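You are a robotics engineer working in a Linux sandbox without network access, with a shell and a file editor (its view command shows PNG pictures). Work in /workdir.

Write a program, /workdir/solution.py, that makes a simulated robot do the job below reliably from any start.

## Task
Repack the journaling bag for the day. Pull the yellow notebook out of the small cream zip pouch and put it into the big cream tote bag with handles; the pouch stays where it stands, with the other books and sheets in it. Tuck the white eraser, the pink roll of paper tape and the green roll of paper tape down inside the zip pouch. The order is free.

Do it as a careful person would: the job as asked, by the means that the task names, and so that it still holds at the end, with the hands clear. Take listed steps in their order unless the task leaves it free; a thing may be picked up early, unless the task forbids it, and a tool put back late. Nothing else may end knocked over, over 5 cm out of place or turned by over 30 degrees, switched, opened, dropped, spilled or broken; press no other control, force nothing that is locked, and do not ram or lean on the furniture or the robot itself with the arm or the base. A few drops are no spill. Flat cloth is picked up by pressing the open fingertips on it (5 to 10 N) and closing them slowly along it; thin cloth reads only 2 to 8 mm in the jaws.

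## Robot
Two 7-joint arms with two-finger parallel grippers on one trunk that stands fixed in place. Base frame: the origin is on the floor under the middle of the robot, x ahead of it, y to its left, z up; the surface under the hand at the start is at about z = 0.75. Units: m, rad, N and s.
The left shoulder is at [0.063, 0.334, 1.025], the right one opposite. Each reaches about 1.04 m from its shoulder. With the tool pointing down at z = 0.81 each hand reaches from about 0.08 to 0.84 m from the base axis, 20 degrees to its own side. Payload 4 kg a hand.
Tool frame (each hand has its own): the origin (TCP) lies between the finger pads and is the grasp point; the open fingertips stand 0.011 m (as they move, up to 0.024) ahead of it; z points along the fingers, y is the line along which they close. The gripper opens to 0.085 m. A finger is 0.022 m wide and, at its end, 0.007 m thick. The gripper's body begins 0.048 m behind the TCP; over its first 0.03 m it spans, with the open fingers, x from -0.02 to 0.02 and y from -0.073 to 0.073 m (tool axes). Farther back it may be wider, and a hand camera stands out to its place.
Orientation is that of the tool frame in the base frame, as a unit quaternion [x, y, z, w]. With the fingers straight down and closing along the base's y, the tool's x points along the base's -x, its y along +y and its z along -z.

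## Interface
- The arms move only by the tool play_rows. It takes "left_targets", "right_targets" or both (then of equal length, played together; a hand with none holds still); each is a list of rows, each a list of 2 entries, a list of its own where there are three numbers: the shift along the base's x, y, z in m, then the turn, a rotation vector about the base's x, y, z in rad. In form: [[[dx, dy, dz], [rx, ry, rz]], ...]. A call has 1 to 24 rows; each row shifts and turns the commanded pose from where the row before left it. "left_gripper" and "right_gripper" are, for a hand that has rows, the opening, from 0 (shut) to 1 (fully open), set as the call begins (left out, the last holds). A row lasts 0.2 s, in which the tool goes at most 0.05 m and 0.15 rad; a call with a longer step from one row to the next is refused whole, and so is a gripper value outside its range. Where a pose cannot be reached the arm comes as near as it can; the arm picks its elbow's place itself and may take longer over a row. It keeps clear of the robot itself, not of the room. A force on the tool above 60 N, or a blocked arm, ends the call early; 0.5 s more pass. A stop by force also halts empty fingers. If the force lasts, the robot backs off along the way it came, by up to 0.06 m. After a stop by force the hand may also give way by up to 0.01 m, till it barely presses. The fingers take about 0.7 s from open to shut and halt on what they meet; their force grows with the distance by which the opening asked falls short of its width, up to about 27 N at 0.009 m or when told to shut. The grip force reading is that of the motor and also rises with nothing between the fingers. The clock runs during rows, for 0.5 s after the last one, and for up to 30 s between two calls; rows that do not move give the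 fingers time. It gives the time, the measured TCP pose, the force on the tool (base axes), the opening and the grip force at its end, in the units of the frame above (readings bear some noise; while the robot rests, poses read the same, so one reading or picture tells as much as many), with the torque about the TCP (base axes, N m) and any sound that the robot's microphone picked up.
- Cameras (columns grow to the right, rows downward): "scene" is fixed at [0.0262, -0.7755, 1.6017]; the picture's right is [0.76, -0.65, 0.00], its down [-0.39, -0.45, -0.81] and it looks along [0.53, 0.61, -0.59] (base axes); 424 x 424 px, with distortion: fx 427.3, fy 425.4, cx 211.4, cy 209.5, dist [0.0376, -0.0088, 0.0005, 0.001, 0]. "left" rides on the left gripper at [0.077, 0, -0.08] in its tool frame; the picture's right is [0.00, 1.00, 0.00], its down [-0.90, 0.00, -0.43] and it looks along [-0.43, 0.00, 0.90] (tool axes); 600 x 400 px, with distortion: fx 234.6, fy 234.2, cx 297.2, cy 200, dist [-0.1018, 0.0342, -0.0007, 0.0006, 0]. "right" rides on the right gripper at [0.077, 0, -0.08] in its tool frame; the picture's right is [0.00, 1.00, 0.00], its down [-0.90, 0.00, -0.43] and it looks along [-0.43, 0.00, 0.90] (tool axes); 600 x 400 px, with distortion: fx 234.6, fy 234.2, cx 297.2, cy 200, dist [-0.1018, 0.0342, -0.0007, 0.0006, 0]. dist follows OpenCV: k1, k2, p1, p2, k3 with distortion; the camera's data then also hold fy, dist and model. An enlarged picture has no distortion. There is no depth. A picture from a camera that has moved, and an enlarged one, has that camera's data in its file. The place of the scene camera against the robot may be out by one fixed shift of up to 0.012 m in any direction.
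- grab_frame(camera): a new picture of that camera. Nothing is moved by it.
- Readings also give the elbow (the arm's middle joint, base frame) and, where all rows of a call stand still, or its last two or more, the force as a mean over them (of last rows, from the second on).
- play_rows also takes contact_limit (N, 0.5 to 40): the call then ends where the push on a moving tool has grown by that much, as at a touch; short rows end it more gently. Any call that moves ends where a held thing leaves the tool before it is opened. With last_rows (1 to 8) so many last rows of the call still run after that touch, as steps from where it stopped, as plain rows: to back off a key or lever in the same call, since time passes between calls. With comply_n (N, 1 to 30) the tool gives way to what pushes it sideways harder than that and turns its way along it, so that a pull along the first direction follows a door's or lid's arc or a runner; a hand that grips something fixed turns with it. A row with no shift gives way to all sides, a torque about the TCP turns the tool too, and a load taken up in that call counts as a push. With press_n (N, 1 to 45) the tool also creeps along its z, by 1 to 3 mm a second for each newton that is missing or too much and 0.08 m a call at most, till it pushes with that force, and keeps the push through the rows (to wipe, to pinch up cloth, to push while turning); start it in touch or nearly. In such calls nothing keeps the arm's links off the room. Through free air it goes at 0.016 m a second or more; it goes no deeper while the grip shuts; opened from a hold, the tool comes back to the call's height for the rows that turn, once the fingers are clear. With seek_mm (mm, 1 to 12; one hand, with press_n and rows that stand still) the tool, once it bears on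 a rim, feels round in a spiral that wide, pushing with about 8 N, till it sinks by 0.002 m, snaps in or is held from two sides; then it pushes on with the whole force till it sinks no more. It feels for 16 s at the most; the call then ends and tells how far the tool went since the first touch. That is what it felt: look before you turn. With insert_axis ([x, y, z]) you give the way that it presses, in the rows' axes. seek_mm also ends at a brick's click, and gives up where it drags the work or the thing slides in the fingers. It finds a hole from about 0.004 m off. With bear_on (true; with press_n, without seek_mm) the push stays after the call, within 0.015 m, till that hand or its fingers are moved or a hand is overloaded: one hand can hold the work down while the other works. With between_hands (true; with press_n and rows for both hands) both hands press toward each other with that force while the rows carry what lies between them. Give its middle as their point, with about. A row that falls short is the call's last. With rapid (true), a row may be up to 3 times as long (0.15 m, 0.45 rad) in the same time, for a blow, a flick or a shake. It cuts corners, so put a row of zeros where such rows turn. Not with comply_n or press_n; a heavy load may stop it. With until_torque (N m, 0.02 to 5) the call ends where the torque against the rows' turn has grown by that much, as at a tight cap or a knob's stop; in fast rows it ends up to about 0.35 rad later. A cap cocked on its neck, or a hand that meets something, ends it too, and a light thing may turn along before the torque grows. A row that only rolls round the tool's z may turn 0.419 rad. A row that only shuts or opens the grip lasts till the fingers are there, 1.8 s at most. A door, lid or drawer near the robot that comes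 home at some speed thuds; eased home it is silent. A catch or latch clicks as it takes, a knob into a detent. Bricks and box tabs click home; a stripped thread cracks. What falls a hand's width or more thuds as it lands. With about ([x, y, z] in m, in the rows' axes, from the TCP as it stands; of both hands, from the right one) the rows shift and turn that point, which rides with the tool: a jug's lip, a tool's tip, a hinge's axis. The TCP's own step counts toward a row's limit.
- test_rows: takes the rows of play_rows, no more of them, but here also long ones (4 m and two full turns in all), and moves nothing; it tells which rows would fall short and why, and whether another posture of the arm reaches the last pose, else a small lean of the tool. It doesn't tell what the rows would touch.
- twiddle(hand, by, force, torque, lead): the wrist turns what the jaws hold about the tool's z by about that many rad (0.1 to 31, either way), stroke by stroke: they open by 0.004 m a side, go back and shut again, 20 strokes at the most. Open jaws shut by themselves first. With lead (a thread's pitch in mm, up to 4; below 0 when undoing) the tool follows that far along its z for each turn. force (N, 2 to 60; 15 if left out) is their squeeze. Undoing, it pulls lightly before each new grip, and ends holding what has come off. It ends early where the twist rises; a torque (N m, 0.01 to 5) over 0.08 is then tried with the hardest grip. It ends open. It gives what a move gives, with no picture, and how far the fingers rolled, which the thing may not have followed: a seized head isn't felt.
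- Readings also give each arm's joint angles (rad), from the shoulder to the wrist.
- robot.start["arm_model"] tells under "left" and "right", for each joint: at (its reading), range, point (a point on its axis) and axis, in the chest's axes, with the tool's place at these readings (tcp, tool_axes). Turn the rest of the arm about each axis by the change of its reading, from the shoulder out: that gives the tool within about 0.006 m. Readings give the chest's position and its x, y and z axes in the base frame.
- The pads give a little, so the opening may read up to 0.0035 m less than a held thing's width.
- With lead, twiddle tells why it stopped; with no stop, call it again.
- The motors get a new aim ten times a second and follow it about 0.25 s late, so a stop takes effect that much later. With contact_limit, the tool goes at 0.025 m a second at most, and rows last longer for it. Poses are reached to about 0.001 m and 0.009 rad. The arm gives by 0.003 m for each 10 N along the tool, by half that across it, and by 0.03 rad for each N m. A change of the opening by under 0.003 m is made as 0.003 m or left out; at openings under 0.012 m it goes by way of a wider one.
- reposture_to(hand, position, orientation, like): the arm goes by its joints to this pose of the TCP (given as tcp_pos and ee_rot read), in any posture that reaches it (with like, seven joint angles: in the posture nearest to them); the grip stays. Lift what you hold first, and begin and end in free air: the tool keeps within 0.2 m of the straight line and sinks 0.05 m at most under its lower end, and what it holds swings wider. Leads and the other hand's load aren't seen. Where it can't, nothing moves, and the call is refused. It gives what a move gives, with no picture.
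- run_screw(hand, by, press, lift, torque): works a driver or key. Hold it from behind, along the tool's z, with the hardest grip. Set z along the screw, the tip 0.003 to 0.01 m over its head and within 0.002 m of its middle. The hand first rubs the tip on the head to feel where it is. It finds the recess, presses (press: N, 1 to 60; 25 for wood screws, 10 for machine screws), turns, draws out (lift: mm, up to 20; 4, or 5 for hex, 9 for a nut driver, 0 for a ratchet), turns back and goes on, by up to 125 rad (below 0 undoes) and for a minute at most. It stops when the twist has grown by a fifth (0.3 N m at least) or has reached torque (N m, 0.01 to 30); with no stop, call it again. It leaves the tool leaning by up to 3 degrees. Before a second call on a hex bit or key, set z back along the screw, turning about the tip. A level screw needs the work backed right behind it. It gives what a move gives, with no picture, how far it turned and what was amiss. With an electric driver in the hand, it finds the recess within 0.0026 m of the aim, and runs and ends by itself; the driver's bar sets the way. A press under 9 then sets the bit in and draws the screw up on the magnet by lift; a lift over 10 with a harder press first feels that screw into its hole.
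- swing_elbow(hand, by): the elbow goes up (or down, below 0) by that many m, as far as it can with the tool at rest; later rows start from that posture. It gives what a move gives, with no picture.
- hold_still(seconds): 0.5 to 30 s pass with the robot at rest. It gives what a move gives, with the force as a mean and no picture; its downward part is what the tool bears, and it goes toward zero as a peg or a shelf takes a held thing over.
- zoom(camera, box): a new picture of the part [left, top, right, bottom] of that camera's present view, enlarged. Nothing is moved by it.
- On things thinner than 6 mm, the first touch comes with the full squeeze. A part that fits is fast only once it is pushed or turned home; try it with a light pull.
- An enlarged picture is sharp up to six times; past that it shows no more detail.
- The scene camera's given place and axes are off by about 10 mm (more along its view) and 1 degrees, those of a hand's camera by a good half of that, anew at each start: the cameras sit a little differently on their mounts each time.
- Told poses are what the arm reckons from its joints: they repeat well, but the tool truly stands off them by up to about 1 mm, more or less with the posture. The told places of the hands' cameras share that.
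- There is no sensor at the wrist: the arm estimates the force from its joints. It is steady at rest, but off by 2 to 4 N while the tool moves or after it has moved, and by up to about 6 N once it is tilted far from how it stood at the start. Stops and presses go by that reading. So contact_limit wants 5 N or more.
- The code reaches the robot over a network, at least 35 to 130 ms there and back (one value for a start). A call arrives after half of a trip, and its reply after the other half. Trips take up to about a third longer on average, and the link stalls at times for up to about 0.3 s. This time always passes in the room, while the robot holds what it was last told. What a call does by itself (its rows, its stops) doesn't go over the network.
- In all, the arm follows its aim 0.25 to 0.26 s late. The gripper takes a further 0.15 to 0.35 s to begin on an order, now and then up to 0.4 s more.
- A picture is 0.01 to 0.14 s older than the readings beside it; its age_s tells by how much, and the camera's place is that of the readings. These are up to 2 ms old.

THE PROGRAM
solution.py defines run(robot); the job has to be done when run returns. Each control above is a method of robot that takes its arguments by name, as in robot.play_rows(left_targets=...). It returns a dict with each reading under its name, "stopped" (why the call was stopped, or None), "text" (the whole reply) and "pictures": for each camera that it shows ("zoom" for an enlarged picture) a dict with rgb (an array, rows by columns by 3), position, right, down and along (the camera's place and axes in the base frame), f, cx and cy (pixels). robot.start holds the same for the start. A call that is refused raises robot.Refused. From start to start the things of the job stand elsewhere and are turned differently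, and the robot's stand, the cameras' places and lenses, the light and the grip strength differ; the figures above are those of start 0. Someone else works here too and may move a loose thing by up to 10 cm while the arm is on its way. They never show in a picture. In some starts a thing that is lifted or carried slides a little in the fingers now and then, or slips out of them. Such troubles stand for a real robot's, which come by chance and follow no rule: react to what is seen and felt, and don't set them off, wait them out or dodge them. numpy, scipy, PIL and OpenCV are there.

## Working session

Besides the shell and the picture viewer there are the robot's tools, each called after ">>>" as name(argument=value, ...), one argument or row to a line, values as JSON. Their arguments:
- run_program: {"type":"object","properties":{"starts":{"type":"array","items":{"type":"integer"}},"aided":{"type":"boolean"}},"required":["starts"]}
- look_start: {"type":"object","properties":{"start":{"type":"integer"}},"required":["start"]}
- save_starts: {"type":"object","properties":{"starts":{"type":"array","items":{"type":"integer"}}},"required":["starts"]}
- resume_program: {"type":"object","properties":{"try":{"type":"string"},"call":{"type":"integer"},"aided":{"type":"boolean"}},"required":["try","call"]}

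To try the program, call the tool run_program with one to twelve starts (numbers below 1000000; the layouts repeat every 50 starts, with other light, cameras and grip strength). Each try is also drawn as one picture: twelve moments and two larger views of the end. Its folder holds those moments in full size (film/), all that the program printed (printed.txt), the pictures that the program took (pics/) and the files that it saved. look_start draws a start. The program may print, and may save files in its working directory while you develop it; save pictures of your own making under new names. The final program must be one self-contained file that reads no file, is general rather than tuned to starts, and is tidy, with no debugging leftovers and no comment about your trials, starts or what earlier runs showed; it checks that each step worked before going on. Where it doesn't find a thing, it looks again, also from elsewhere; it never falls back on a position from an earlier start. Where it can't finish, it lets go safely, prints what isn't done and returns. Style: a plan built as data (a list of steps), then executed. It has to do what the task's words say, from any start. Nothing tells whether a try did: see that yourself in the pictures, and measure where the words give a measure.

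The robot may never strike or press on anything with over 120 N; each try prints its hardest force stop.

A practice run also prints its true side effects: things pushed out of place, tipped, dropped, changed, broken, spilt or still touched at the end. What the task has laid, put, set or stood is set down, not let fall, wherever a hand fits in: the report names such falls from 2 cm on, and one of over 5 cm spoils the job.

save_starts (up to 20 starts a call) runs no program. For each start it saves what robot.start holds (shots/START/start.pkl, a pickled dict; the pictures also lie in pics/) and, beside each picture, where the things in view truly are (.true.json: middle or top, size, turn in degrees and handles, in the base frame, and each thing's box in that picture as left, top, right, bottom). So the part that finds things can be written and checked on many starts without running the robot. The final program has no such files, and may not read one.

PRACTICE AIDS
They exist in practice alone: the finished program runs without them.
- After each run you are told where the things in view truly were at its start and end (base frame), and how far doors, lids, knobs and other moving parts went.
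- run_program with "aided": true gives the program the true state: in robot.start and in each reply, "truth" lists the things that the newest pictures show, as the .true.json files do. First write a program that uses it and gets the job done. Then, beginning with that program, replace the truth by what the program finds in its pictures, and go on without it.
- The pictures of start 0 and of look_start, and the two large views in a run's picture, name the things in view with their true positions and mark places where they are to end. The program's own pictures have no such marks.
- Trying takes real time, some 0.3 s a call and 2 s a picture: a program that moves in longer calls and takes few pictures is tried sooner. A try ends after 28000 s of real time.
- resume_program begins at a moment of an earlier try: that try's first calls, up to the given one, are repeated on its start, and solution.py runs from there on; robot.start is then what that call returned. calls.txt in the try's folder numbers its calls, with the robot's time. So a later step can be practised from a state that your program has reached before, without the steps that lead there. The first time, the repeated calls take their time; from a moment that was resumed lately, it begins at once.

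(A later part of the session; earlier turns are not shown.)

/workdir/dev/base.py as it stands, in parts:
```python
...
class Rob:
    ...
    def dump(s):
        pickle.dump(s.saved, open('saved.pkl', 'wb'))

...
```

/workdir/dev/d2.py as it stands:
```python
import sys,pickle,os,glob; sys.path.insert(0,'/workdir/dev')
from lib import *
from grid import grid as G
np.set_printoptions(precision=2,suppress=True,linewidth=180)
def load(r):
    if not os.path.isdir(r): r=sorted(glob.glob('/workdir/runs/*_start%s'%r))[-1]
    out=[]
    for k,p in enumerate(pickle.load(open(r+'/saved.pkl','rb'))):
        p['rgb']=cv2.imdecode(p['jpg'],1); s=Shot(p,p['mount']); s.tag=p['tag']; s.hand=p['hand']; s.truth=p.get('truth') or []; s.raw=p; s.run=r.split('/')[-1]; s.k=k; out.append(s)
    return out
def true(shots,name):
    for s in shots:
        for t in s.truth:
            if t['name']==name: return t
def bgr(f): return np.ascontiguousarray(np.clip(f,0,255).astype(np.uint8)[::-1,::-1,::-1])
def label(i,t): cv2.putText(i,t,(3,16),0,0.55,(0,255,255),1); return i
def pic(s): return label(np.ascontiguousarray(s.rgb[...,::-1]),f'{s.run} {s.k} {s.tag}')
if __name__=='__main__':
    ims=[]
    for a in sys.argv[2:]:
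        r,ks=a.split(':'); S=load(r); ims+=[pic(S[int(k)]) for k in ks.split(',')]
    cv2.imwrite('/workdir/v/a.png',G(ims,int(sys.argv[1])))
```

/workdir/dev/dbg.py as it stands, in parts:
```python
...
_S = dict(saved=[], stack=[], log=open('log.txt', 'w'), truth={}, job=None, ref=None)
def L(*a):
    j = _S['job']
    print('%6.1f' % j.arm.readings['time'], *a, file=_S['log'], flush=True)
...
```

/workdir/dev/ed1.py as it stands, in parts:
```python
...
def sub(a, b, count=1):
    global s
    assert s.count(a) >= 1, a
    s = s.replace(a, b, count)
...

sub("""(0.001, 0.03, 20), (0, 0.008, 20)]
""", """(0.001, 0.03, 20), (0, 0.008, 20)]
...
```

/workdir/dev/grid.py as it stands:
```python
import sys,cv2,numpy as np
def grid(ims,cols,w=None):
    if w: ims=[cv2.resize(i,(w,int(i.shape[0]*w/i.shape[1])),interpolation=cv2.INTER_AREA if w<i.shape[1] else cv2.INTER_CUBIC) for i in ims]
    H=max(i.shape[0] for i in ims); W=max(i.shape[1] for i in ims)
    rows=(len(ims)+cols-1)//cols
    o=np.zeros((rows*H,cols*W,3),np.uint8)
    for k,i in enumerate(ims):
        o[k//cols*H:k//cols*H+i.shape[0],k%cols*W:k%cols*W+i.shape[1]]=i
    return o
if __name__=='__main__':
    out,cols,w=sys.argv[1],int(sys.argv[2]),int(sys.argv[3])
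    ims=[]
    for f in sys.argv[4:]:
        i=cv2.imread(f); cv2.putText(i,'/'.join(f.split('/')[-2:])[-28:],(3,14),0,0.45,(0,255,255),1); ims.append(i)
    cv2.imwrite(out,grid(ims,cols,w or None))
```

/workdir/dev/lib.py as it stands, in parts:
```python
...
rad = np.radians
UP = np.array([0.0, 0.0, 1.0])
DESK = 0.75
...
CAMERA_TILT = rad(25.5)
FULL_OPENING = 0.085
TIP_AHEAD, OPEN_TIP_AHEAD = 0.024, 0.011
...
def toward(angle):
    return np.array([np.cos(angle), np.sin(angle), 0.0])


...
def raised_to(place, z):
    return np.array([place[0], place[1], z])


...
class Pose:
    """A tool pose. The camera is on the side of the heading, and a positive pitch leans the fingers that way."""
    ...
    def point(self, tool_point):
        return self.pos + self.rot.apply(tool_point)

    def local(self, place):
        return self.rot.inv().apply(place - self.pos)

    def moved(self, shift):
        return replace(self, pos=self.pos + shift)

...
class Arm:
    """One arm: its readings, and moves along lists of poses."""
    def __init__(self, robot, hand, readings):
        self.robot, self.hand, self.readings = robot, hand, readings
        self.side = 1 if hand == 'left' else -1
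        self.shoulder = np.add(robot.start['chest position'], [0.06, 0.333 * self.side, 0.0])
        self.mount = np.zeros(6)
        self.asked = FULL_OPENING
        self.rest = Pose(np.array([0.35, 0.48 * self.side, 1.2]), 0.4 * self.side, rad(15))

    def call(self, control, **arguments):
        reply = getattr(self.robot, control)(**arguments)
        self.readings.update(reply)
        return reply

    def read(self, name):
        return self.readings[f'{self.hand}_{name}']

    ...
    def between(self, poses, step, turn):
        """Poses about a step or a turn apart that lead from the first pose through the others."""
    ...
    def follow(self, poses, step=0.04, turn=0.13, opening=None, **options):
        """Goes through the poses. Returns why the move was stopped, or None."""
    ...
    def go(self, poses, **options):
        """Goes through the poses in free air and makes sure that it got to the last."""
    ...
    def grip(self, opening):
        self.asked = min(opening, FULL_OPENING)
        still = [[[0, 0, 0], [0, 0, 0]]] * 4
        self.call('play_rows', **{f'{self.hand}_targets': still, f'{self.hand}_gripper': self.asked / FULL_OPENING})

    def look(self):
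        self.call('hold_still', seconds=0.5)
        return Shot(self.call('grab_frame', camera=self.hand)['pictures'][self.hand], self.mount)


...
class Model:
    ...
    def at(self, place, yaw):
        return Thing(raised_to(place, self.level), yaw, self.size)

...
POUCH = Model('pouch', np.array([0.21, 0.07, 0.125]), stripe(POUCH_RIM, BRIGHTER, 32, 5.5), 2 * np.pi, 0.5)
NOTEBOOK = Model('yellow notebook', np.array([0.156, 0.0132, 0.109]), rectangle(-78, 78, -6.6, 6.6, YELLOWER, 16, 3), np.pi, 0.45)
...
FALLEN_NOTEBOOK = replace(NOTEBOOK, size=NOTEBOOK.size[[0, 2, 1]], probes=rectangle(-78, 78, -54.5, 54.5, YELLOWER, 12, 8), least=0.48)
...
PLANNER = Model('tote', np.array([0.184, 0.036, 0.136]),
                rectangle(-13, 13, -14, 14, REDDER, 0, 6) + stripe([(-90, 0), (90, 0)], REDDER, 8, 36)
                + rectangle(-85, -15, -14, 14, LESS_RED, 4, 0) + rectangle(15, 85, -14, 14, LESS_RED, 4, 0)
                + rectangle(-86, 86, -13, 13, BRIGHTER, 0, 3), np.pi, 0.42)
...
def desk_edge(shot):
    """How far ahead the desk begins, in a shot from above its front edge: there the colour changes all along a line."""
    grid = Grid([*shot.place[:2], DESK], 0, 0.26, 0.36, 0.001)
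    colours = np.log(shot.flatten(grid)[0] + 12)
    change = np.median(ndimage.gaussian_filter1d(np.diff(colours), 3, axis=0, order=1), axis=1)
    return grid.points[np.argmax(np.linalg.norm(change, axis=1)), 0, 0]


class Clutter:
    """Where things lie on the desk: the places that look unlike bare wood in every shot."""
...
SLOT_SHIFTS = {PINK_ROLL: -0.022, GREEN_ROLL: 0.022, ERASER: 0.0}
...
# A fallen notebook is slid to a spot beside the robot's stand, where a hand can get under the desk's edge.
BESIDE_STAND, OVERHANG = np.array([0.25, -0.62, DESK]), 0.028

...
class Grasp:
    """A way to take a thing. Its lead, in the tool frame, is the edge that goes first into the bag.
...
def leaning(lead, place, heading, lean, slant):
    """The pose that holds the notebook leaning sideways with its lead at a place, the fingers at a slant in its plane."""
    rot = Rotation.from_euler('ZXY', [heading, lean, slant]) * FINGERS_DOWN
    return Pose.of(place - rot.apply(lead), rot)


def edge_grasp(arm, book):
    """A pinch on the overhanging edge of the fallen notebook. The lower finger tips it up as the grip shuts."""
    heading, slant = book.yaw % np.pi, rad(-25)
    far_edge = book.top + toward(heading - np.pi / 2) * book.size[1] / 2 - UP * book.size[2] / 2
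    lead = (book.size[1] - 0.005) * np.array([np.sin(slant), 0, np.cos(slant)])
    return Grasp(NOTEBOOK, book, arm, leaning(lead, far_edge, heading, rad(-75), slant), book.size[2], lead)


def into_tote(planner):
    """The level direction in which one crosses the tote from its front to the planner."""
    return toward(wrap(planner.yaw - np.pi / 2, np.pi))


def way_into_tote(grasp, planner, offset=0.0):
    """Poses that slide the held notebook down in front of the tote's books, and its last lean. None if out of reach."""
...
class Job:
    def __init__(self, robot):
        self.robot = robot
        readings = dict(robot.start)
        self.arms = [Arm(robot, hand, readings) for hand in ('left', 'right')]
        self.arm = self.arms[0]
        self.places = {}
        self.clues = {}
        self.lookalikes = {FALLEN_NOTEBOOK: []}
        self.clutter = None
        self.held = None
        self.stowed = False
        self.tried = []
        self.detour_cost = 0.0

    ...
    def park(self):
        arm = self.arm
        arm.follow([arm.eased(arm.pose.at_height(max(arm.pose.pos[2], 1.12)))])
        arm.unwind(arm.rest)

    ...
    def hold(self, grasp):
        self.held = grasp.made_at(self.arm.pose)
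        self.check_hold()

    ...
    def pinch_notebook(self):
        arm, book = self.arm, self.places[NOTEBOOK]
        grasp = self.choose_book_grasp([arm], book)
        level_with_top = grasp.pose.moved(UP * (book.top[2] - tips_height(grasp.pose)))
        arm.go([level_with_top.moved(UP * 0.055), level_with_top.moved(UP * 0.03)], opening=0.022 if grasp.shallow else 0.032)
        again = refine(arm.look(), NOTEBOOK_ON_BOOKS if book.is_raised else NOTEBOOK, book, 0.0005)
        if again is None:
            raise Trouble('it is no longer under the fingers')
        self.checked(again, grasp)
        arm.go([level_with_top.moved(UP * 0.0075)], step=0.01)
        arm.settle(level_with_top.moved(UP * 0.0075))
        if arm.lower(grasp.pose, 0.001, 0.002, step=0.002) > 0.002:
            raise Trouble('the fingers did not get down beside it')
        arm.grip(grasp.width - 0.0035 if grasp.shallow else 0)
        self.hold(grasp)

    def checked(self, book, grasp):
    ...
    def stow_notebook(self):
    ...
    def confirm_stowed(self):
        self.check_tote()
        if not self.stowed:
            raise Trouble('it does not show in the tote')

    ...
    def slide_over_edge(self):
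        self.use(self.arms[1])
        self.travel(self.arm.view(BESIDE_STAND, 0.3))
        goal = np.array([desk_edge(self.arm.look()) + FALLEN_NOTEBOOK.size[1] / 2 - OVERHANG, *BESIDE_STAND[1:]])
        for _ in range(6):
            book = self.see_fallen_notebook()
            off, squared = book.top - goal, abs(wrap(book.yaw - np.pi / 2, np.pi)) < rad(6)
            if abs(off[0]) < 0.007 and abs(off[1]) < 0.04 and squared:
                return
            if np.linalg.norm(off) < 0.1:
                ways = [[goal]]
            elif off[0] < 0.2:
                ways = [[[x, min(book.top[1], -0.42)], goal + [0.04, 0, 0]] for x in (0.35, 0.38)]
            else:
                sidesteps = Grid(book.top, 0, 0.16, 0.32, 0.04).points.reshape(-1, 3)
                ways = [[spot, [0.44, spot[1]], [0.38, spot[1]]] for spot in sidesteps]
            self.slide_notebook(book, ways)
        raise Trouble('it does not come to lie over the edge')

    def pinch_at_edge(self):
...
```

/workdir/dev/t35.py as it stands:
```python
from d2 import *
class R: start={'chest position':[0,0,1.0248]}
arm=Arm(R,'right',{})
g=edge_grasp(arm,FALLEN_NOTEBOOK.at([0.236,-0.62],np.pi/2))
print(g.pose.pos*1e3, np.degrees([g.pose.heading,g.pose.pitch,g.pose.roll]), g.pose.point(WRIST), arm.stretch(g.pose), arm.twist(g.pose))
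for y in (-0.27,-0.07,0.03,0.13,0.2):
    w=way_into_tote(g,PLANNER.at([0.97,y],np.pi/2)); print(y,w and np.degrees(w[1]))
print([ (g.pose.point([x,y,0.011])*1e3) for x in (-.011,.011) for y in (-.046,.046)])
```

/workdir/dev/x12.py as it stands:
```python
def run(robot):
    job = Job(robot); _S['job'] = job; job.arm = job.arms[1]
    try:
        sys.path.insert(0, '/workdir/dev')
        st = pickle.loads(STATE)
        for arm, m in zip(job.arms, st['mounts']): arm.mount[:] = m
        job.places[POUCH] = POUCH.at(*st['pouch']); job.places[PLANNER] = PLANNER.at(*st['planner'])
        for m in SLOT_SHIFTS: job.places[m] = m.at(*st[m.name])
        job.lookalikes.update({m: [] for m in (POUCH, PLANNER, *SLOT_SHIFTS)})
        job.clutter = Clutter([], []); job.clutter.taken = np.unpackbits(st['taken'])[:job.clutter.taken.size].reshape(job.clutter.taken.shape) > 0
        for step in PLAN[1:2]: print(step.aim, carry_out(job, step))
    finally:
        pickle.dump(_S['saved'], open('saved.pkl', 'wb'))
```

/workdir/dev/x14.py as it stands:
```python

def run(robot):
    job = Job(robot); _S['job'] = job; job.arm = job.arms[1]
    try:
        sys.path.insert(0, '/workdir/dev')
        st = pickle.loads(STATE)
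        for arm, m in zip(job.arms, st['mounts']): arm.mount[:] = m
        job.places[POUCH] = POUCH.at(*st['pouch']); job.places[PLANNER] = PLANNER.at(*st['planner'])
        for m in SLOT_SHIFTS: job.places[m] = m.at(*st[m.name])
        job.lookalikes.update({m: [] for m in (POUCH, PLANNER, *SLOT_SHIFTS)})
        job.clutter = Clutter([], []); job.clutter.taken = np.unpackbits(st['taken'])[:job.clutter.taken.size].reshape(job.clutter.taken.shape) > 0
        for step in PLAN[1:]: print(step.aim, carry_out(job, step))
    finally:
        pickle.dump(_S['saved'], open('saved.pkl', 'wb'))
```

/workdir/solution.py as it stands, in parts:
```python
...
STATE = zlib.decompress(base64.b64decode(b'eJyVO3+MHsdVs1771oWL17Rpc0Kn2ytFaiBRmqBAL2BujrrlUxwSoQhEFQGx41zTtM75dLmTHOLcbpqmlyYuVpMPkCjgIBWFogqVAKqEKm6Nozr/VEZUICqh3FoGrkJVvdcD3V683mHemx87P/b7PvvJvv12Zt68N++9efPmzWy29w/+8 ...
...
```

```bash
cd /workdir; sed -n '/notebook_is_astray/,$p' runs/058_start337/log.txt | cut -c1-220 | head -60
```

```text
 311.2 notebook_is_astray
 311.2 check_tote
 316.8   look 16 look_into_tote right w 85.2 
 316.8   spot tote at [971.5  30.6]  score 0.60 moved [0. 0.] err [3.5 6.6]
 316.8 slide_over_edge
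 325.5   look 17 slide_over_edge right w 85.2 
 325.5   desk edge 211.5
 325.5 see_fallen_notebook
 325.5 search yellow notebook
 325.5 look_around yellow notebook
 331.5   look 18 look_around right w 85.2 
 331.5   spot yellow notebook None true [0.65, -0.064, 0.758]
 334.7   look 19 look_around right w 85.2 
 334.7   spot yellow notebook at [652.3 -64.5]  score 0.65 moved [-21.7  92.4] err [ 2.3 -0.5]
 334.7 slide_notebook
 334.7 park
 349.0   unwind right True [-0.7 -0.1 -0.1  1.5 -0.1  1.5  0.1]
 370.0 see_fallen_notebook
 370.0 search yellow notebook
 370.0 look_around yellow notebook
 374.0   look 20 look_around left w 85.2 
 374.0   spot yellow notebook at [404.1  74. ]  score 0.71 moved [ 21.5 -19.7] err [ 2.1 -2. ]
 374.0 slide_notebook
 374.0 park
 381.2   unwind left True [-0.7 -0.1 -0.2  1.5 -0.1  1.5  0.1]
 406.7 see_fallen_notebook
 406.7 search yellow notebook
 406.7 look_around yellow notebook
 411.2   look 21 look_around right w 85.2 
 411.2   spot yellow notebook at [ 279.6 -615.6]  score 0.66 moved [0.  4.2] err [-0.4 -1.6]
 411.2 slide_notebook
 422.5 see_fallen_notebook
 422.5 search yellow notebook
 422.5 look_around yellow notebook
 429.5   look 22 look_around right w 85.2 
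 429.5   spot yellow notebook at [ 241.8 -620.2]  score 0.72 moved [1.7 0.9] err [-1.2 -1.2]
 429.5 pinch_at_edge
 429.5 park
 435.2   unwind right True [-0.8 -0.1 -0.2  1.5 -0.1  1.5  0.2]
 456.0   hold w 13.9 dz -0.0
 467.0 stow_notebook
 475.5   STOPPED stopped in row 3 (right hand): the held thing left the tool; the commanded pose  [860.5  23.7 948.4]
 475.5   TROUBLE in stow_notebook Trouble('the fingers do not hold it') w 0.0 [860.5  23.7 948.4] [ 0.2  1.2 -0.9  0.4  0.6  1.   1.3]
 475.5 recover
 477.4   TEXT heard: thud
 477.4 park
 482.8   unwind right True [-0.7 -0.1 -0.2  1.5 -0.1  1.5  0.1]
 485.3 notebook_is_astray
 485.3 check_tote
 493.4   look 23 look_into_tote right w 85.2 
 493.4   spot tote None true [0.865, 0.026, 0.797]
 497.4   look 24 look_into_tote right w 85.2 
 497.4   spot tote None true [0.865, 0.026, 0.797]
 499.9   look 25 look_into_tote right w 85.2 
 499.9   spot tote None true [0.865, 0.026, 0.797]
 502.4   look 26 look_into_tote right w 85.2 
 502.4   spot tote None true [0.865, 0.026, 0.797]
 502.4   TROUBLE in look_into_tote Trouble('the tote is not where it was') w 85.2 [ 797.4   27.8 1195.2] [ 0.3  0.8 -0.7  0.6  0.7  1.  -0.2]
 502.4 recover
 504.8 park
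```

View /workdir/runs/058_start337/film.png

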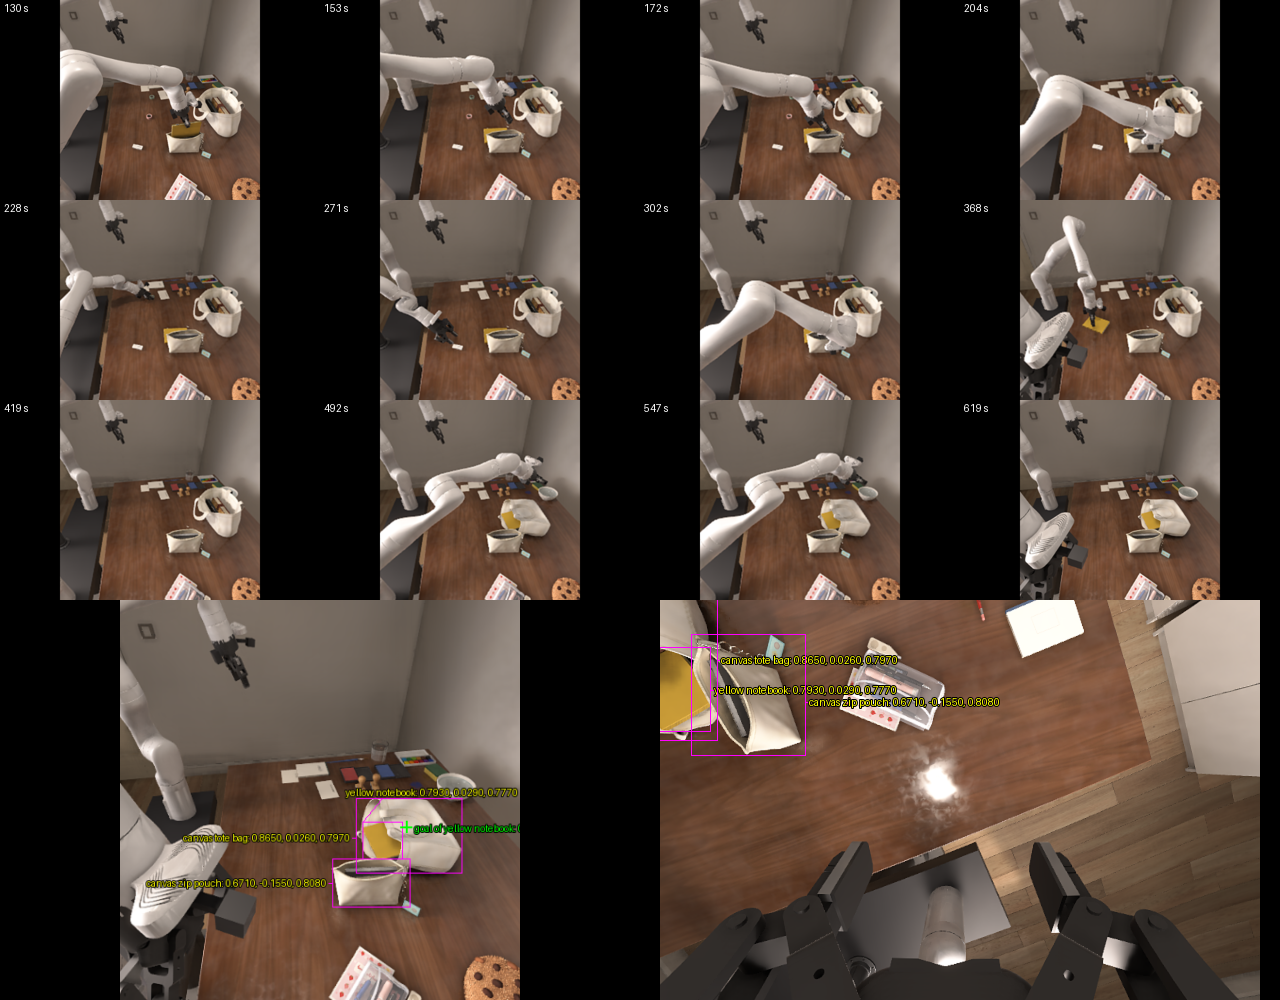

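```bash
cd /workdir; awk '{ if ($0 ~ /./) print }' runs/058_start337/calls.txt | cut -c1-150 | sed -n '1,3p;165,215p'; ls runs/058_start337/film
```

```text
1 12.9 s reposture_to
2 14.1 s hold_still
3 14.2 s grab_frame
165 337.0 s test_rows
166 337.1 s test_rows
167 337.3 s test_rows
168 337.4 s test_rows
169 339.6 s play_rows
170 349.0 s reposture_to
171 349.1 s test_rows
172 354.4 s play_rows
173 359.9 s play_rows
174 365.3 s play_rows
175 368.4 s play_rows
176 370.0 s play_rows
177 372.9 s play_rows
178 374.0 s hold_still
179 374.1 s grab_frame
180 375.9 s play_rows
181 381.2 s reposture_to
182 381.5 s test_rows
183 387.1 s play_rows
184 392.6 s play_rows
185 398.0 s play_rows
186 403.4 s play_rows
187 404.9 s play_rows
188 406.7 s play_rows
189 409.9 s play_rows
190 411.2 s hold_still
191 411.3 s grab_frame
192 411.8 s test_rows
193 418.6 s play_rows
194 420.8 s play_rows
195 422.5 s play_rows
196 428.4 s play_rows
197 429.5 s hold_still
198 429.7 s grab_frame
199 431.4 s play_rows
200 435.2 s reposture_to
201 440.7 s play_rows
202 446.3 s play_rows
203 447.3 s play_rows
204 450.2 s play_rows
205 452.0 s play_rows
206 454.0 s play_rows
207 456.0 s play_rows
208 457.9 s play_rows
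209 462.4 s play_rows
210 467.0 s play_rows
211 472.1 s play_rows
212 474.2 s play_rows
213 475.5 s play_rows
214 477.4 s play_rows
215 479.0 s play_rows
00_130s.png
01_153s.png
02_172s.png
03_204s.png
04_228s.png
05_271s.png
06_302s.png
07_368s.png
08_419s.png
09_492s.png
10_547s.png
11_619s.png
```

```bash
cd /workdir/dev; cat > x15.py <<'EOF'
def run(robot):
    job = Job(robot); _S['job'] = job; arm = job.arm = job.arms[1]
    n = [0]
    def P(tag):
        r = robot.zoom(camera='scene', box=[180, 100, 424, 344]) if tag[0] == 'z' else None
        if r: cv2.imwrite('z%d.png' % n[0], r['pictures']['zoom']['rgb'][..., ::-1]); n[0] += 1
        T = {t['name']: t for t in arm.call('grab_frame', camera='right').get('truth') or []}
        t, c, b = T.get('yellow notebook'), T.get('yellow notebook cover'), T.get('canvas tote bag')
        L(tag, 'w %.1f' % (arm.opening * 1e3), arm.pose.pos * 1e3, 'F', arm.read('wrist_force'), t and (arm.pose.local(np.array(t['centre'])) * 1e3, t.get('tilt')), c and c['now'], b and b['centre'])
    st = pickle.loads(STATE)
    for a, m in zip(job.arms, st['mounts']): a.mount[:] = m
    job.places[POUCH] = POUCH.at(*st['pouch']); job.places[PLANNER] = PLANNER.at([0.9715, 0.0306], st['planner'][1])
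    arm.asked = 0
    grasp = edge_grasp(arm, FALLEN_NOTEBOOK.at([0.2418, -0.6202], np.pi / 2))
    above = replace(grasp.pose.moved([0.16, 0, 0.22]), heading=np.pi / 2, pitch=rad(25), roll=rad(-20))
    job.hold(grasp); L(grasp.lead * 1e3, job.held.lead * 1e3)
    P('held')
    for pose in (grasp.pose.moved([0.08, 0, 0.04]), above, above.moved([0.2, 0.2, 0.08])):
        arm.go([pose], step=0.015, turn=0.08); P('carry')
    way, _ = way_into_tote(job.held, job.places[PLANNER], 0)
    arm.go(way[:1], step=0.025, turn=0.1); P('z0')
    for pose in arm.between(way, 0.03, 1)[1:]:
        s = arm.follow([pose], step=0.01, contact_limit=10); P('z')
        if s: L(s); break
EOF
cat lib.py dbg.py st.txt x15.py > ../solution.py; python -m py_compile ../solution.py
```

```text
(no output)
```

>>> resume_program(
  try="058_start337",
  call=207,
  aided=true,
)

```text
start 337: the program ran to its end; ended at 488 s after 34 calls; force stops 0; side effects: yellow notebook is still touched; yellow notebook cover is still touched; tote is still touched; picture: runs/059_start337/film.png
truly, at the start (base frame, m): yellow notebook middle [0.677, -0.156, 0.808], turned 82.0 degrees; canvas tote bag middle [0.968, 0.024, 0.834]; eraser middle [0.401, -0.111, 0.756], turned 156.0 degrees; canvas zip pouch middle [0.671, -0.155, 0.808]; washi tape roll middle [0.497, 0.128, 0.757], turned 170.0 degrees; washi tape roll middle [0.545, 0.354, 0.757], turned 160.0 degrees; sticker sheet middle [0.663, -0.179, 0.807], its own corners [[0.605, -0.173, 0.751], [0.72, -0.189, 0.751], [0.72, -0.185, 0.862], [0.606, -0.17, 0.862]], 10% lying open; sticker sheet middle [0.663, -0.178, 0.805], its own corners [[0.602, -0.171, 0.751], [0.723, -0.187, 0.751], [0.723, -0.185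, 0.859], [0.603, -0.169, 0.859]], 10% lying open; kraft card middle [0.666, -0.182, 0.807], its own corners [[0.621, -0.177, 0.751], [0.711, -0.189, 0.751], [0.711, -0.185, 0.863], [0.622, -0.173, 0.863]], 11% lying open; grey notebook middle [0.67, -0.17, 0.802], turned 83.0 degrees; grey notebook cover middle [0.671, -0.162, 0.803], turned to -0.0 degrees (shut 0.0, open 180.0); yellow notebook cover middle [0.678, -0.149, 0.807], turned to 0.0 degrees (shut 0.0, open 180.0); zip pull middle [0.759, -0.178, 0.877], turned to -5.7 degrees (shut 0.0, open 25.0); white memo book middle [0.679, -0.14, 0.803], turned -89.0 degrees; white memo book cover middle [0.68, -0.133, 0.804], turned to -0.0 degrees (shut 0.0, open 180.0); black sticker album cover middle [0.679, -0.128, 0.8], turned to -0.0 degrees (shut 0.0, open 180.0)
truly, at the end (base frame, m): yellow notebook middle [0.906, 0.026, 0.801], turned 1.0 degrees; canvas tote bag middle [0.957, 0.023, 0.832]; eraser middle [0.701, -0.158, 0.803], turned -5.0 degrees; canvas zip pouch middle [0.671, -0.155, 0.808]; washi tape roll middle [0.633, -0.15, 0.772], turned 173.0 degrees; washi tape roll middle [0.701, -0.157, 0.771], turned 175.0 degrees; black journal cover middle [0.935, 0.054, 0.807], turned to -0.0 degrees (shut 0.0, open 180.0); flowered planner strap middle [0.963, 0.03, 0.878], turned to -0.0 degrees (shut 0.0, open 90.0); flowered planner cover middle [0.958, 0.03, 0.821], turned to -0.0 degrees (shut 0.0, open 180.0); black journal middle [0.946, 0.054, 0.805], turned -179.0 degrees; flowered planner middle [0.976, 0.03, 0.819], turned -5.0 degrees; paper scrap middle [0.749, -0.004, 0.75], its own corners [[0.742, 0.0, 0.75], [0.752, -0.012, 0.75], [0.756, -0.008, 0.75], [0.746, 0.003, 0.75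]], 100% lying open; pouch zip slider middle [0.765, -0.164, 0.874], turned 167.0 degrees; zip pull middle [0.761, -0.174, 0.868], turned to 25.0 degrees (shut 0.0, open 25.0); key ring middle [0.761, -0.184, 0.852], turned to -25.0 degrees (shut 0.0, open 120.0); lobster clasp middle [0.761, -0.19, 0.83], turned to -14.0 degrees (shut 0.0, open 110.0)
truly, parts that move: grey notebook cover turns from 0 (shut) to 180 (open) degrees: -0 at the start, -0 to -0 on the way, -0 at the end; yellow notebook cover turns from 0 (shut) to 180 (open) degrees: 0 at the start, 0 to 0 on the way, -0 at the end; zip pull turns from 0 (shut) to 25 (open) degrees: -5.7 at the start, -5.7 to 25 on the way, 25 at the end; white memo book cover turns from 0 (shut) to 180 (open) degrees: -0 at the start, -0 to -0 on the way, -0 at the end; black sticker album cover turns from 0 (shut) to 180 (open) degrees: -0 at the start, -0 to -0 on the way, 0 at the end; key ring turns from 0 (shut) to 120 (open) degrees: 0.7 at the start, -25 to 0.7 on the way, -25 at the end; lobster clasp turns from 0 (shut) to 110 (open) degrees: -3.3 at the start, -14 to -3.3 on the way, -14 at the end; flowered planner strap turns from 0 (shut) to 90 (open) degrees: -0 at the start, -0 to -0 on the way, -0 at the end
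```

```bash
cd /workdir/dev; cut -c1-200 ../runs/059_start337/log.txt; python - <<'EOF'
import cv2,glob
from grid import grid as G
ims=[cv2.resize(cv2.imread(f),(400,400)) for f in sorted(glob.glob('/workdir/runs/059_start337/z*.png'))]
cv2.imwrite('/workdir/v/a.png',G([ims[i] for i in (0,3,4,5,6,-1)],3))
EOF
```

```text
 454.3   hold w 13.9 dz -0.5
 454.3 [-44.    0.   94.3] [-44.6   0.5  93.8]
 454.3 held w 13.9 [ 195.9 -620.3  783. ] F [-1.5, -0.1, -2.0] (array([-24.8,   2.8,  59.7]), 167) -0.0 [0.968, 0.024, 0.834]
 456.4 carry w 13.6 [ 275.7 -620.2  824.8] F [-0.3, 0.7, -1.9] (array([-25.1,   0.3,  63. ]), 164) -0.0 [0.968, 0.024, 0.834]
 460.8 carry w 13.6 [ 356.5 -619.8 1002.8] F [-0.7, -1.5, -1.9] (array([-25.9,   1.8,  62.8]), 108) -0.0 [0.968, 0.024, 0.834]
 465.6 carry w 13.6 [ 556.9 -420.6 1082.8] F [-0.6, 0.6, -1.9] (array([-25.6,   1.5,  62.8]), 108) -0.0 [0.968, 0.024, 0.834]
 470.8 z0 w 13.6 [ 848.    22.1 1049.4] F [-2.3, 2.1, -2.6] (array([-24.8,   0.8,  62.5]), 124) -0.0 [0.968, 0.024, 0.834]
 472.7 z w 13.6 [ 848.9   20.6 1027.9] F [0.1, 0.2, -1.7] (array([-24.8,   2.2,  62.2]), 123) -0.0 [0.968, 0.024, 0.834]
 474.8 z w 13.6 [ 852.7   22.6 1005.2] F [-0.5, 1.2, -1.3] (array([-26. ,   1.8,  62.2]), 122) -0.0 [0.968, 0.024, 0.834]
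 477.5 z w 13.6 [856.2  21.5 982.5] F [-1.0, -0.1, -1.0] (array([-25.2,   3.1,  61.7]), 121) -0.0 [0.968, 0.024, 0.834]
 479.4 z w 13.6 [858.6  21.6 960. ] F [0.8, -0.9, -0.7] (array([-25.9,   2.5,  61. ]), 120) -0.0 [0.968, 0.024, 0.834]
 481.7   TEXT heard: thud
 481.7 z w 13.6 [863.1  22.  930.1] F [-1.7, 0.0, -0.8] (array([-25.6,   3.1,  61.8]), 119) -0.0 [0.967, 0.024, 0.835]
 483.8 z w 13.6 [867.6  21.7 901.6] F [-1.2, 0.7, -0.7] (array([-25.9,   2.8,  61.9]), 118) -0.0 [0.967, 0.023, 0.834]
 485.9 z w 13.6 [869.1  22.2 871.4] F [-0.8, 0.6, 0.0] (array([-25.8,   3. ,  61.4]), 118) -0.0 [0.959, 0.024, 0.835]
 487.7 z w 13.6 [871.1  21.7 858.6] F [-2.8, 0.2, 7.5] (array([-25.2,   3.3,  62.5]), 120) -0.0 [0.957, 0.023, 0.832]
```

View /workdir/v/a.png

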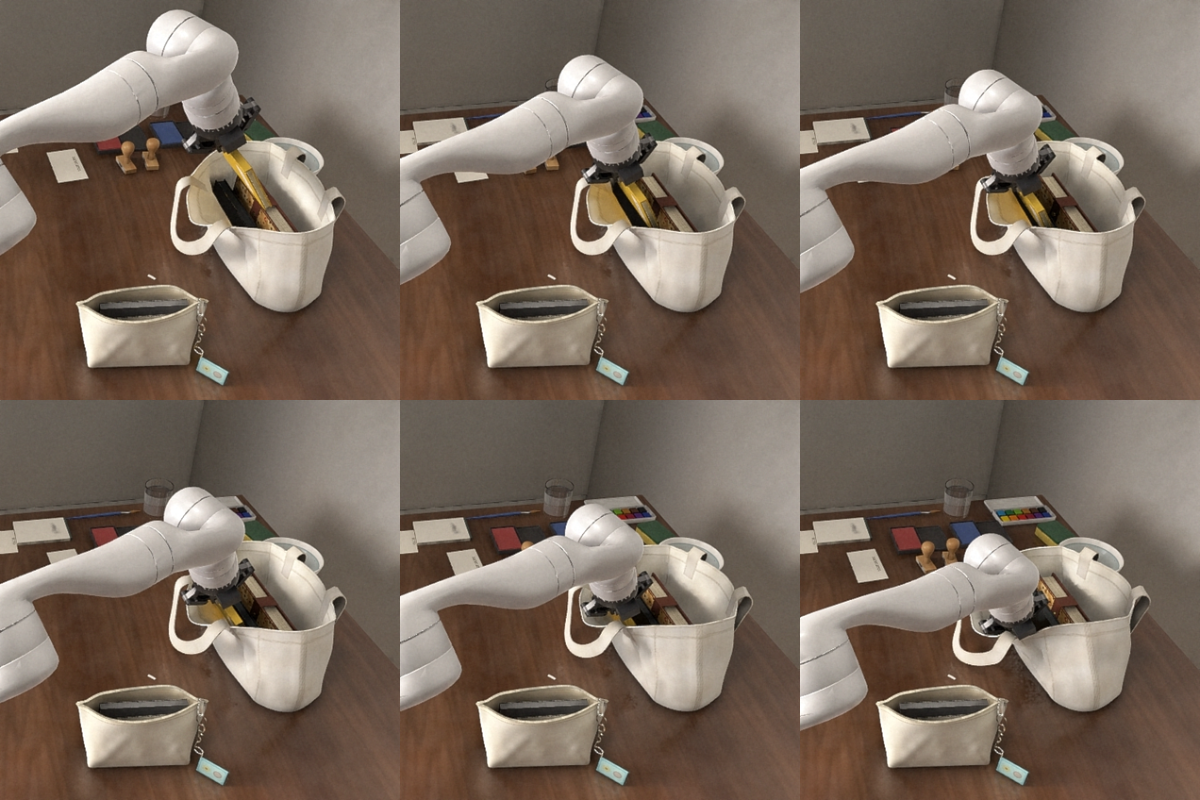

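```bash
cd /workdir/dev; cat > ed3.py <<'EOF'
exec(open('ed1.py').read().split('sub("""(0.001')[0])
sub("np.array([0.25, -0.62, DESK]), 0.028", "np.array([0.25, -0.62, DESK]), 0.035")
sub("The lower finger tips it up as the grip shuts.", "As the grip shuts, it is tipped up and pushed ahead a little.")
sub("toward(heading - np.pi / 2) * book.size[1] / 2 - UP", "toward(heading - np.pi / 2) * (book.size[1] / 2 + 0.018) - UP")
sub("lead = (book.size[1] - 0.005) * np.array", "lead = book.size[1] * np.array")
sub("if abs(off[0]) < 0.007 and", "if abs(off[0]) < 0.006 and")
open('job.py', 'w').write(s)
EOF
python ed3.py; sh build.sh; sed -i 's/0.236,-0.62/0.2295,-0.62/' t35.py; python t35.py
sed -e 's/PLAN\[1:2\]/PLAN[-2:]/' -e 's/        for step in/        for m in SLOT_SHIFTS: job.places.pop(m)\n        job.places[FALLEN_NOTEBOOK] = FALLEN_NOTEBOOK.at([0.28, -0.62], 0)\n        for step in/' x12.py > x14.py; cat lib.py dbg.py st.txt x14.py > ../solution.py; python -m py_compile ../solution.py
```

```text
[ 196.71 -620.    784.81] [114.25   6.28 -76.35] [-0.07 -0.75  0.86] 0.4694033995248831 3.120240759729837
-0.27 22.0
-0.07 23.0
0.03 27.0
0.13 33.0
0.2 40.0
[array([ 198.93, -625.32,  736.6 ]), array([ 222.74, -625.32,  825.46]), array([ 189.95, -605.38,  739.  ]), array([ 213.76, -605.38,  827.87])]
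```

>>> resume_program(
  try="058_start337",
  call=188,
  aided=true,
)

```text
start 337: the program ran to its end; ended at 884 s after 194 calls; force stops 0; side effects: none; picture: runs/060_start337/film.png
truly, at the start (base frame, m): yellow notebook middle [0.677, -0.156, 0.808], turned 82.0 degrees; canvas tote bag middle [0.968, 0.024, 0.834]; eraser middle [0.401, -0.111, 0.756], turned 156.0 degrees; canvas zip pouch middle [0.671, -0.155, 0.808]; washi tape roll middle [0.497, 0.128, 0.757], turned 170.0 degrees; washi tape roll middle [0.545, 0.354, 0.757], turned 160.0 degrees; sticker sheet middle [0.663, -0.179, 0.807], its own corners [[0.605, -0.173, 0.751], [0.72, -0.189, 0.751], [0.72, -0.185, 0.862], [0.606, -0.17, 0.862]], 10% lying open; sticker sheet middle [0.663, -0.178, 0.805], its own corners [[0.602, -0.171, 0.751], [0.723, -0.187, 0.751], [0.723, -0.185, 0.859], [0.603, -0.169, 0.859]], 10% lying open; kraft card middle [0.666, -0.182, 0.807], its own corners [[0.621, -0.177, 0.751], [0.711, -0.189, 0.751], [0.711, -0.185, 0.863], [0.622, -0.173, 0.863]], 11% lying open; grey notebook middle [0.67, -0.17, 0.802], turned 83.0 degrees; grey notebook cover middle [0.671, -0.162, 0.803], turned to -0.0 degrees (shut 0.0, open 180.0); yellow notebook cover middle [0.678, -0.149, 0.807], turned to 0.0 degrees (shut 0.0, open 180.0); zip pull middle [0.759, -0.178, 0.877], turned to -5.7 degrees (shut 0.0, open 25.0); white memo book middle [0.679, -0.14, 0.803], turned -89.0 degrees; white memo book cover middle [0.68, -0.133, 0.804], turned to -0.0 degrees (shut 0.0, open 180.0); black sticker album cover middle [0.679, -0.128, 0.8], turned to -0.0 degrees (shut 0.0, open 180.0)
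truly, at the end (base frame, m): yellow notebook middle [0.272, -0.616, 0.758], turned -1.0 degrees; canvas tote bag middle [0.968, 0.024, 0.834]; eraser middle [0.729, -0.161, 0.782], turned -116.0 degrees; canvas zip pouch middle [0.672, -0.156, 0.808]; washi tape roll middle [0.628, -0.15, 0.771], turned 175.0 degrees; washi tape roll middle [0.69, -0.156, 0.771], turned 174.0 degrees
truly, parts that move: grey notebook cover turns from 0 (shut) to 180 (open) degrees: -0 at the start, -0 to -0 on the way, 0 at the end; yellow notebook cover turns from 0 (shut) to 180 (open) degrees: 0 at the start, 0 to 0 on the way, -0 at the end; zip pull turns from 0 (shut) to 25 (open) degrees: -5.7 at the start, -5.7 to 25 on the way, 25 at the end; white memo book cover turns from 0 (shut) to 180 (open) degrees: -0 at the start, -0 to -0 on the way, -0 at the end; black sticker album cover turns from 0 (shut) to 180 (open) degrees: -0 at the start, -0 to -0 on the way, -0 at the end; key ring turns from 0 (shut) to 120 (open) degrees: 0.7 at the start, -24.7 to 0.7 on the way, -24.7 at the end; lobster clasp turns from 0 (shut) to 110 (open) degrees: -3.3 at the start, -10.9 to -3.3 on the way, -10.9 at the end; flowered planner strap turns from 0 (shut) to 90 (open) degrees: -0 at the start, -0 to -0 on the way, -0 at the end
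get the yellow notebook into the tote if it has fallen: the fingers do not hold it
get the yellow notebook into the tote if it has fallen: the fingers do not hold it
get the yellow notebook into the tote if it has fallen: the fingers do not hold it
get the yellow notebook into the tote if it has fallen: the fingers do not hold it
get the yellow notebook into the tote if it has fallen: the fingers do not hold it
get the yellow notebook into the tote if it has fallen: the fingers do not hold it
get the yellow notebook into the tote if it has fallen False
bring the hands clear True
```

```bash
cd /workdir; cut -c1-200 runs/060_start337/log.txt | grep -v 'look_around\|search\|see_fallen\|park\|unwind' | head -30
```

```text
 409.5 notebook_is_astray
 409.5 check_tote
 419.6   look 0 look_into_tote right w 85.2 
 419.6   spot tote at [971.5  29.8]  score 0.57 moved [-2.5 -0.8] err [3.5 5.8]
 419.6 slide_over_edge
 427.8   look 1 slide_over_edge right w 85.2 
 427.8   desk edge 211.9
 430.9   spot yellow notebook at [ 284.3 -616.7]  score 0.65 moved [4.3 3.3] err [-1.7 -1.7]
 430.9 slide_notebook
 446.8   spot yellow notebook at [ 237.3 -621.9]  score 0.72 moved [ 5.1 -1.6] err [-1.7 -1.9]
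 446.8 pinch_at_edge
 473.5   TROUBLE in hold Trouble('the fingers do not hold it') w 22.4 [ 189.8 -626.8  762.2] [-2.6  1.9 -1.4  1.7  0.7  1.3  3. ]
 473.5 recover
 489.9 notebook_is_astray
 489.9 check_tote
 498.7   look 4 look_into_tote right w 85.2 
 498.7   spot tote at [971.6  30.7]  score 0.58 moved [0.  0.9] err [3.6 6.7]
 498.7 slide_over_edge
 507.5   look 5 slide_over_edge right w 85.2 
 507.5   desk edge 211.9
 510.9   spot yellow notebook at [ 268.  -615.2]  score 0.77 moved [30.8  6.7] err [-2.  -1.2]
 510.9 slide_notebook
 526.2   spot yellow notebook at [ 236.8 -620.2]  score 0.75 moved [4.2 0. ] err [-2.2 -1.2]
 526.2 pinch_at_edge
 552.8   TROUBLE in hold Trouble('the fingers do not hold it') w 20.1 [ 189.1 -622.5  766.5] [-2.6  1.9 -1.4  1.8  0.7  1.2  3. ]
 552.8 recover
 569.5 notebook_is_astray
 569.5 check_tote
 577.6   look 8 look_into_tote right w 85.2 
 577.6   spot tote at [971.6  30.7]  score 0.54 moved [0. 0.] err [3.6 6.7]
```

```bash
cd /workdir/dev; cat > ed4.py <<'EOF'
exec(open('ed1.py').read().split('sub("""(0.001')[0])
sub("np.array([0.25, -0.62, DESK]), 0.035", "np.array([0.25, -0.62, DESK]), 0.038")
between('def edge_grasp(', 'def into_tote(', '''def edge_grasp(arm, book, edge):
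    """A pinch on the overhanging notebook, tipped up on its far edge, and the pose that hooks a finger under it before."""
    heading, tilt, slant = book.yaw % np.pi, rad(15), rad(-25)
    inward = toward(heading - np.pi / 2)
    far_edge = raised_to(book.top + inward * book.size[1] / 2, DESK)
    reach = far_edge[0] - edge + 0.011
    under = leaning([0, -HALF_OPEN / 2, TIP_AHEAD], far_edge - inward * reach - UP * 0.007, heading, tilt - np.pi / 2, slant)
    lead = np.array([reach * np.sin(slant), 0, TIP_AHEAD + reach * np.cos(slant)])
    pose = leaning(lead, far_edge + UP * book.size[2] / 2, heading, tilt - np.pi / 2, slant)
    return Grasp(NOTEBOOK, book, arm, pose, book.size[2], lead), under


''')
sub("        self.stowed = False\n", "        self.stowed = False\n        self.edge = None\n")
sub("""        goal = np.array([desk_edge(self.arm.look()) + FALLEN""", """        self.edge = desk_edge(self.arm.look())
        goal = np.array([self.edge + FALLEN""")
between('        grasp = edge_grasp(arm', '        self.hold(grasp)\n        for pose', '''        grasp, under = edge_grasp(arm, self.places[FALLEN_NOTEBOOK], self.edge)
        above = Pose(under.pos + [0.16, 0, 0.24], np.pi / 2, rad(25), rad(-20))
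        self.park()
        arm.go([above, *map(under.moved, ([0.08, 0, 0.18], [-0.045, 0, 0.08], [-0.045, 0, 0]))], step=0.025, turn=0.1, opening=HALF_OPEN)
        arm.go([under], step=0.004, contact_limit=8)
        arm.go([under.moved(UP * 0.015), grasp.pose], step=0.004)
        arm.grip(0)
''')
open('job.py', 'w').write(s)
s = open('head.py').read()
sub("FULL_OPENING = 0.085", "FULL_OPENING, HALF_OPEN = 0.085, 0.04")
open('head.py', 'w').write(s)
EOF
python ed4.py; sh build.sh
cat > t35.py <<'EOF'
from d2 import *
class R: start={'chest position':[0,0,1.0248]}
arm=Arm(R,'right',{})
g,u=edge_grasp(arm,FALLEN_NOTEBOOK.at([0.2285,-0.62],np.pi/2),0.212)
print(g.pose.pos*1e3,u.pos*1e3,g.lead*1e3)
print([ (u.point([x,y,0.022])*1e3) for x in (-.011,.011) for y in (-.02,.02)])
print([ (g.pose.point([x,y,0.024])*1e3) for x in (-.011,.011) for y in (-.0066,.0066)])
EOF
python t35.py
cat > x14.py <<'EOF'
def run(robot):
    job = Job(robot); _S['job'] = job; job.arm = job.arms[1]
    try:
        st = pickle.loads(STATE)
        for arm, m in zip(job.arms, st['mounts']): arm.mount[:] = m
        job.places[POUCH] = POUCH.at(*st['pouch']); job.places[PLANNER] = PLANNER.at([0.9715, 0.0306], st['planner'][1])
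        job.lookalikes.update({m: [] for m in (POUCH, PLANNER, *SLOT_SHIFTS)})
        job.clutter = Clutter([], []); job.clutter.taken = np.unpackbits(st['taken'])[:job.clutter.taken.size].reshape(job.clutter.taken.shape) > 0
        job.places[FALLEN_NOTEBOOK] = FALLEN_NOTEBOOK.at([0.28, -0.62], 0)
        job.slide_over_edge(); job.pinch_at_edge()
        arm = job.arm
        t = [t for t in arm.call('grab_frame', camera='right')['truth'] if t['name'] == 'yellow notebook'][0]
        L('centre', arm.pose.local(np.array(t['centre'])) * 1e3, 'lead', job.held.lead * 1e3, t)
        job.stow_notebook(); job.confirm_stowed(); job.park()
    except Trouble as e: print(e)
    finally:
        pickle.dump(_S['saved'], open('saved.pkl', 'wb'))
EOF
cat lib.py dbg.py st.txt x14.py > ../solution.py; python -m py_compile ../solution.py
```

```text
[ 182.78 -630.14  783.45] [ 185.17 -630.14  767.95] [-34.65   0.    98.32]
[array([ 203.74, -630.81,  742.27]), array([ 214.09, -630.81,  780.9 ]), array([ 194.76, -610.88,  744.67]), array([ 205.11, -610.88,  783.31])]
[array([ 206.58, -629.97,  770.24]), array([ 209.99, -629.97,  783.  ]), array([ 197.6 , -610.03,  772.65]), array([ 201.01, -610.03,  785.4 ])]
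```

>>> resume_program(
  try="058_start337",
  call=188,
  aided=true,
)

```text
start 337: the program ran to its end; ended at 520 s after 44 calls; force stops 0; side effects: none; picture: runs/061_start337/film.png
truly, at the start (base frame, m): yellow notebook middle [0.677, -0.156, 0.808], turned 82.0 degrees; canvas tote bag middle [0.968, 0.024, 0.834]; eraser middle [0.401, -0.111, 0.756], turned 156.0 degrees; canvas zip pouch middle [0.671, -0.155, 0.808]; washi tape roll middle [0.497, 0.128, 0.757], turned 170.0 degrees; washi tape roll middle [0.545, 0.354, 0.757], turned 160.0 degrees; sticker sheet middle [0.663, -0.179, 0.807], its own corners [[0.605, -0.173, 0.751], [0.72, -0.189, 0.751], [0.72, -0.185, 0.862], [0.606, -0.17, 0.862]], 10% lying open; sticker sheet middle [0.663, -0.178, 0.805], its own corners [[0.602, -0.171, 0.751], [0.723, -0.187, 0.751], [0.723, -0.185, 0.859], [0.603, -0.169, 0.859]], 10% lying open; kraft card middle [0.666, -0.182, 0.807], its own corners [[0.621, -0.177, 0.751], [0.711, -0.189, 0.751], [0.711, -0.185, 0.863], [0.622, -0.173, 0.863]], 11% lying open; grey notebook middle [0.67, -0.17, 0.802], turned 83.0 degrees; grey notebook cover middle [0.671, -0.162, 0.803], turned to -0.0 degrees (shut 0.0, open 180.0); yellow notebook cover middle [0.678, -0.149, 0.807], turned to 0.0 degrees (shut 0.0, open 180.0); zip pull middle [0.759, -0.178, 0.877], turned to -5.7 degrees (shut 0.0, open 25.0); white memo book middle [0.679, -0.14, 0.803], turned -89.0 degrees; white memo book cover middle [0.68, -0.133, 0.804], turned to -0.0 degrees (shut 0.0, open 180.0); black sticker album cover middle [0.679, -0.128, 0.8], turned to -0.0 degrees (shut 0.0, open 180.0)
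truly, at the end (base frame, m): yellow notebook middle [0.917, 0.019, 0.805], turned 13.0 degrees; canvas tote bag middle [0.967, 0.024, 0.835]; canvas zip pouch middle [0.672, -0.156, 0.808]
truly, parts that move: grey notebook cover turns from 0 (shut) to 180 (open) degrees: -0 at the start, -0 to -0 on the way, 0 at the end; yellow notebook cover turns from 0 (shut) to 180 (open) degrees: 0 at the start, 0 to 0 on the way, -0 at the end; zip pull turns from 0 (shut) to 25 (open) degrees: -5.7 at the start, -5.7 to 25 on the way, 25 at the end; white memo book cover turns from 0 (shut) to 180 (open) degrees: -0 at the start, -0 to -0 on the way, -0 at the end; black sticker album cover turns from 0 (shut) to 180 (open) degrees: -0 at the start, -0 to -0 on the way, -0 at the end; pink sticker book cover turns from 0 (shut) to 180 (open) degrees: -0 at the start, -0 to -0 on the way, -0 at the end; lobster clasp turns from 0 (shut) to 110 (open) degrees: -10.9 at the start, -10.9 to -10.9 on the way, -10.9 at the end; key ring turns from 0 (shut) to 120 (open) degrees: -24.7 at the start, -24.7 to -24.7 on the way, -24.7 at the end
```

```bash
cd /workdir; cut -c1-330 runs/061_start337/log.txt | grep -v 'look_around\|search\|see_fallen\|park\|unwind' | head -30
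```

```text
 409.5 slide_over_edge
 414.1   look 0 slide_over_edge right w 85.2 
 414.1   desk edge 211.8
 417.3   spot yellow notebook at [ 284.3 -616.7]  score 0.63 moved [4.3 3.3] err [-1.7 -1.7]
 417.3 slide_notebook
 435.5   spot yellow notebook at [ 235.6 -621.4]  score 0.72 moved [ 5.9 -0.1] err [-1.4 -1.4]
 435.5 slide_notebook
 451.8   spot yellow notebook at [ 232.7 -622.2]  score 0.69 moved [ 2.5 -0.8] err [-1.3 -1.2]
 451.8 pinch_at_edge
 475.2   hold w 13.6 dz 1.0
 486.1 centre [-14.2   1.8  56.7] lead [-36.6  -0.8 103.4] {'name': 'yellow notebook', 'centre': [0.566, -0.424, 1.035], 'size': [0.114, 0.156, 0.01], 'yaw': -11.0, 'tilt': 108, 'foot_top_z': [0.978, 1.091]}
 486.1 stow_notebook
 507.8 confirm_stowed
 507.8 check_tote
 513.5   look 4 look_into_tote right w 85.2 
 513.5   spot tote at [971.5  30.6]  score 0.57 moved [0. 0.] err [4.5 6.6]
```

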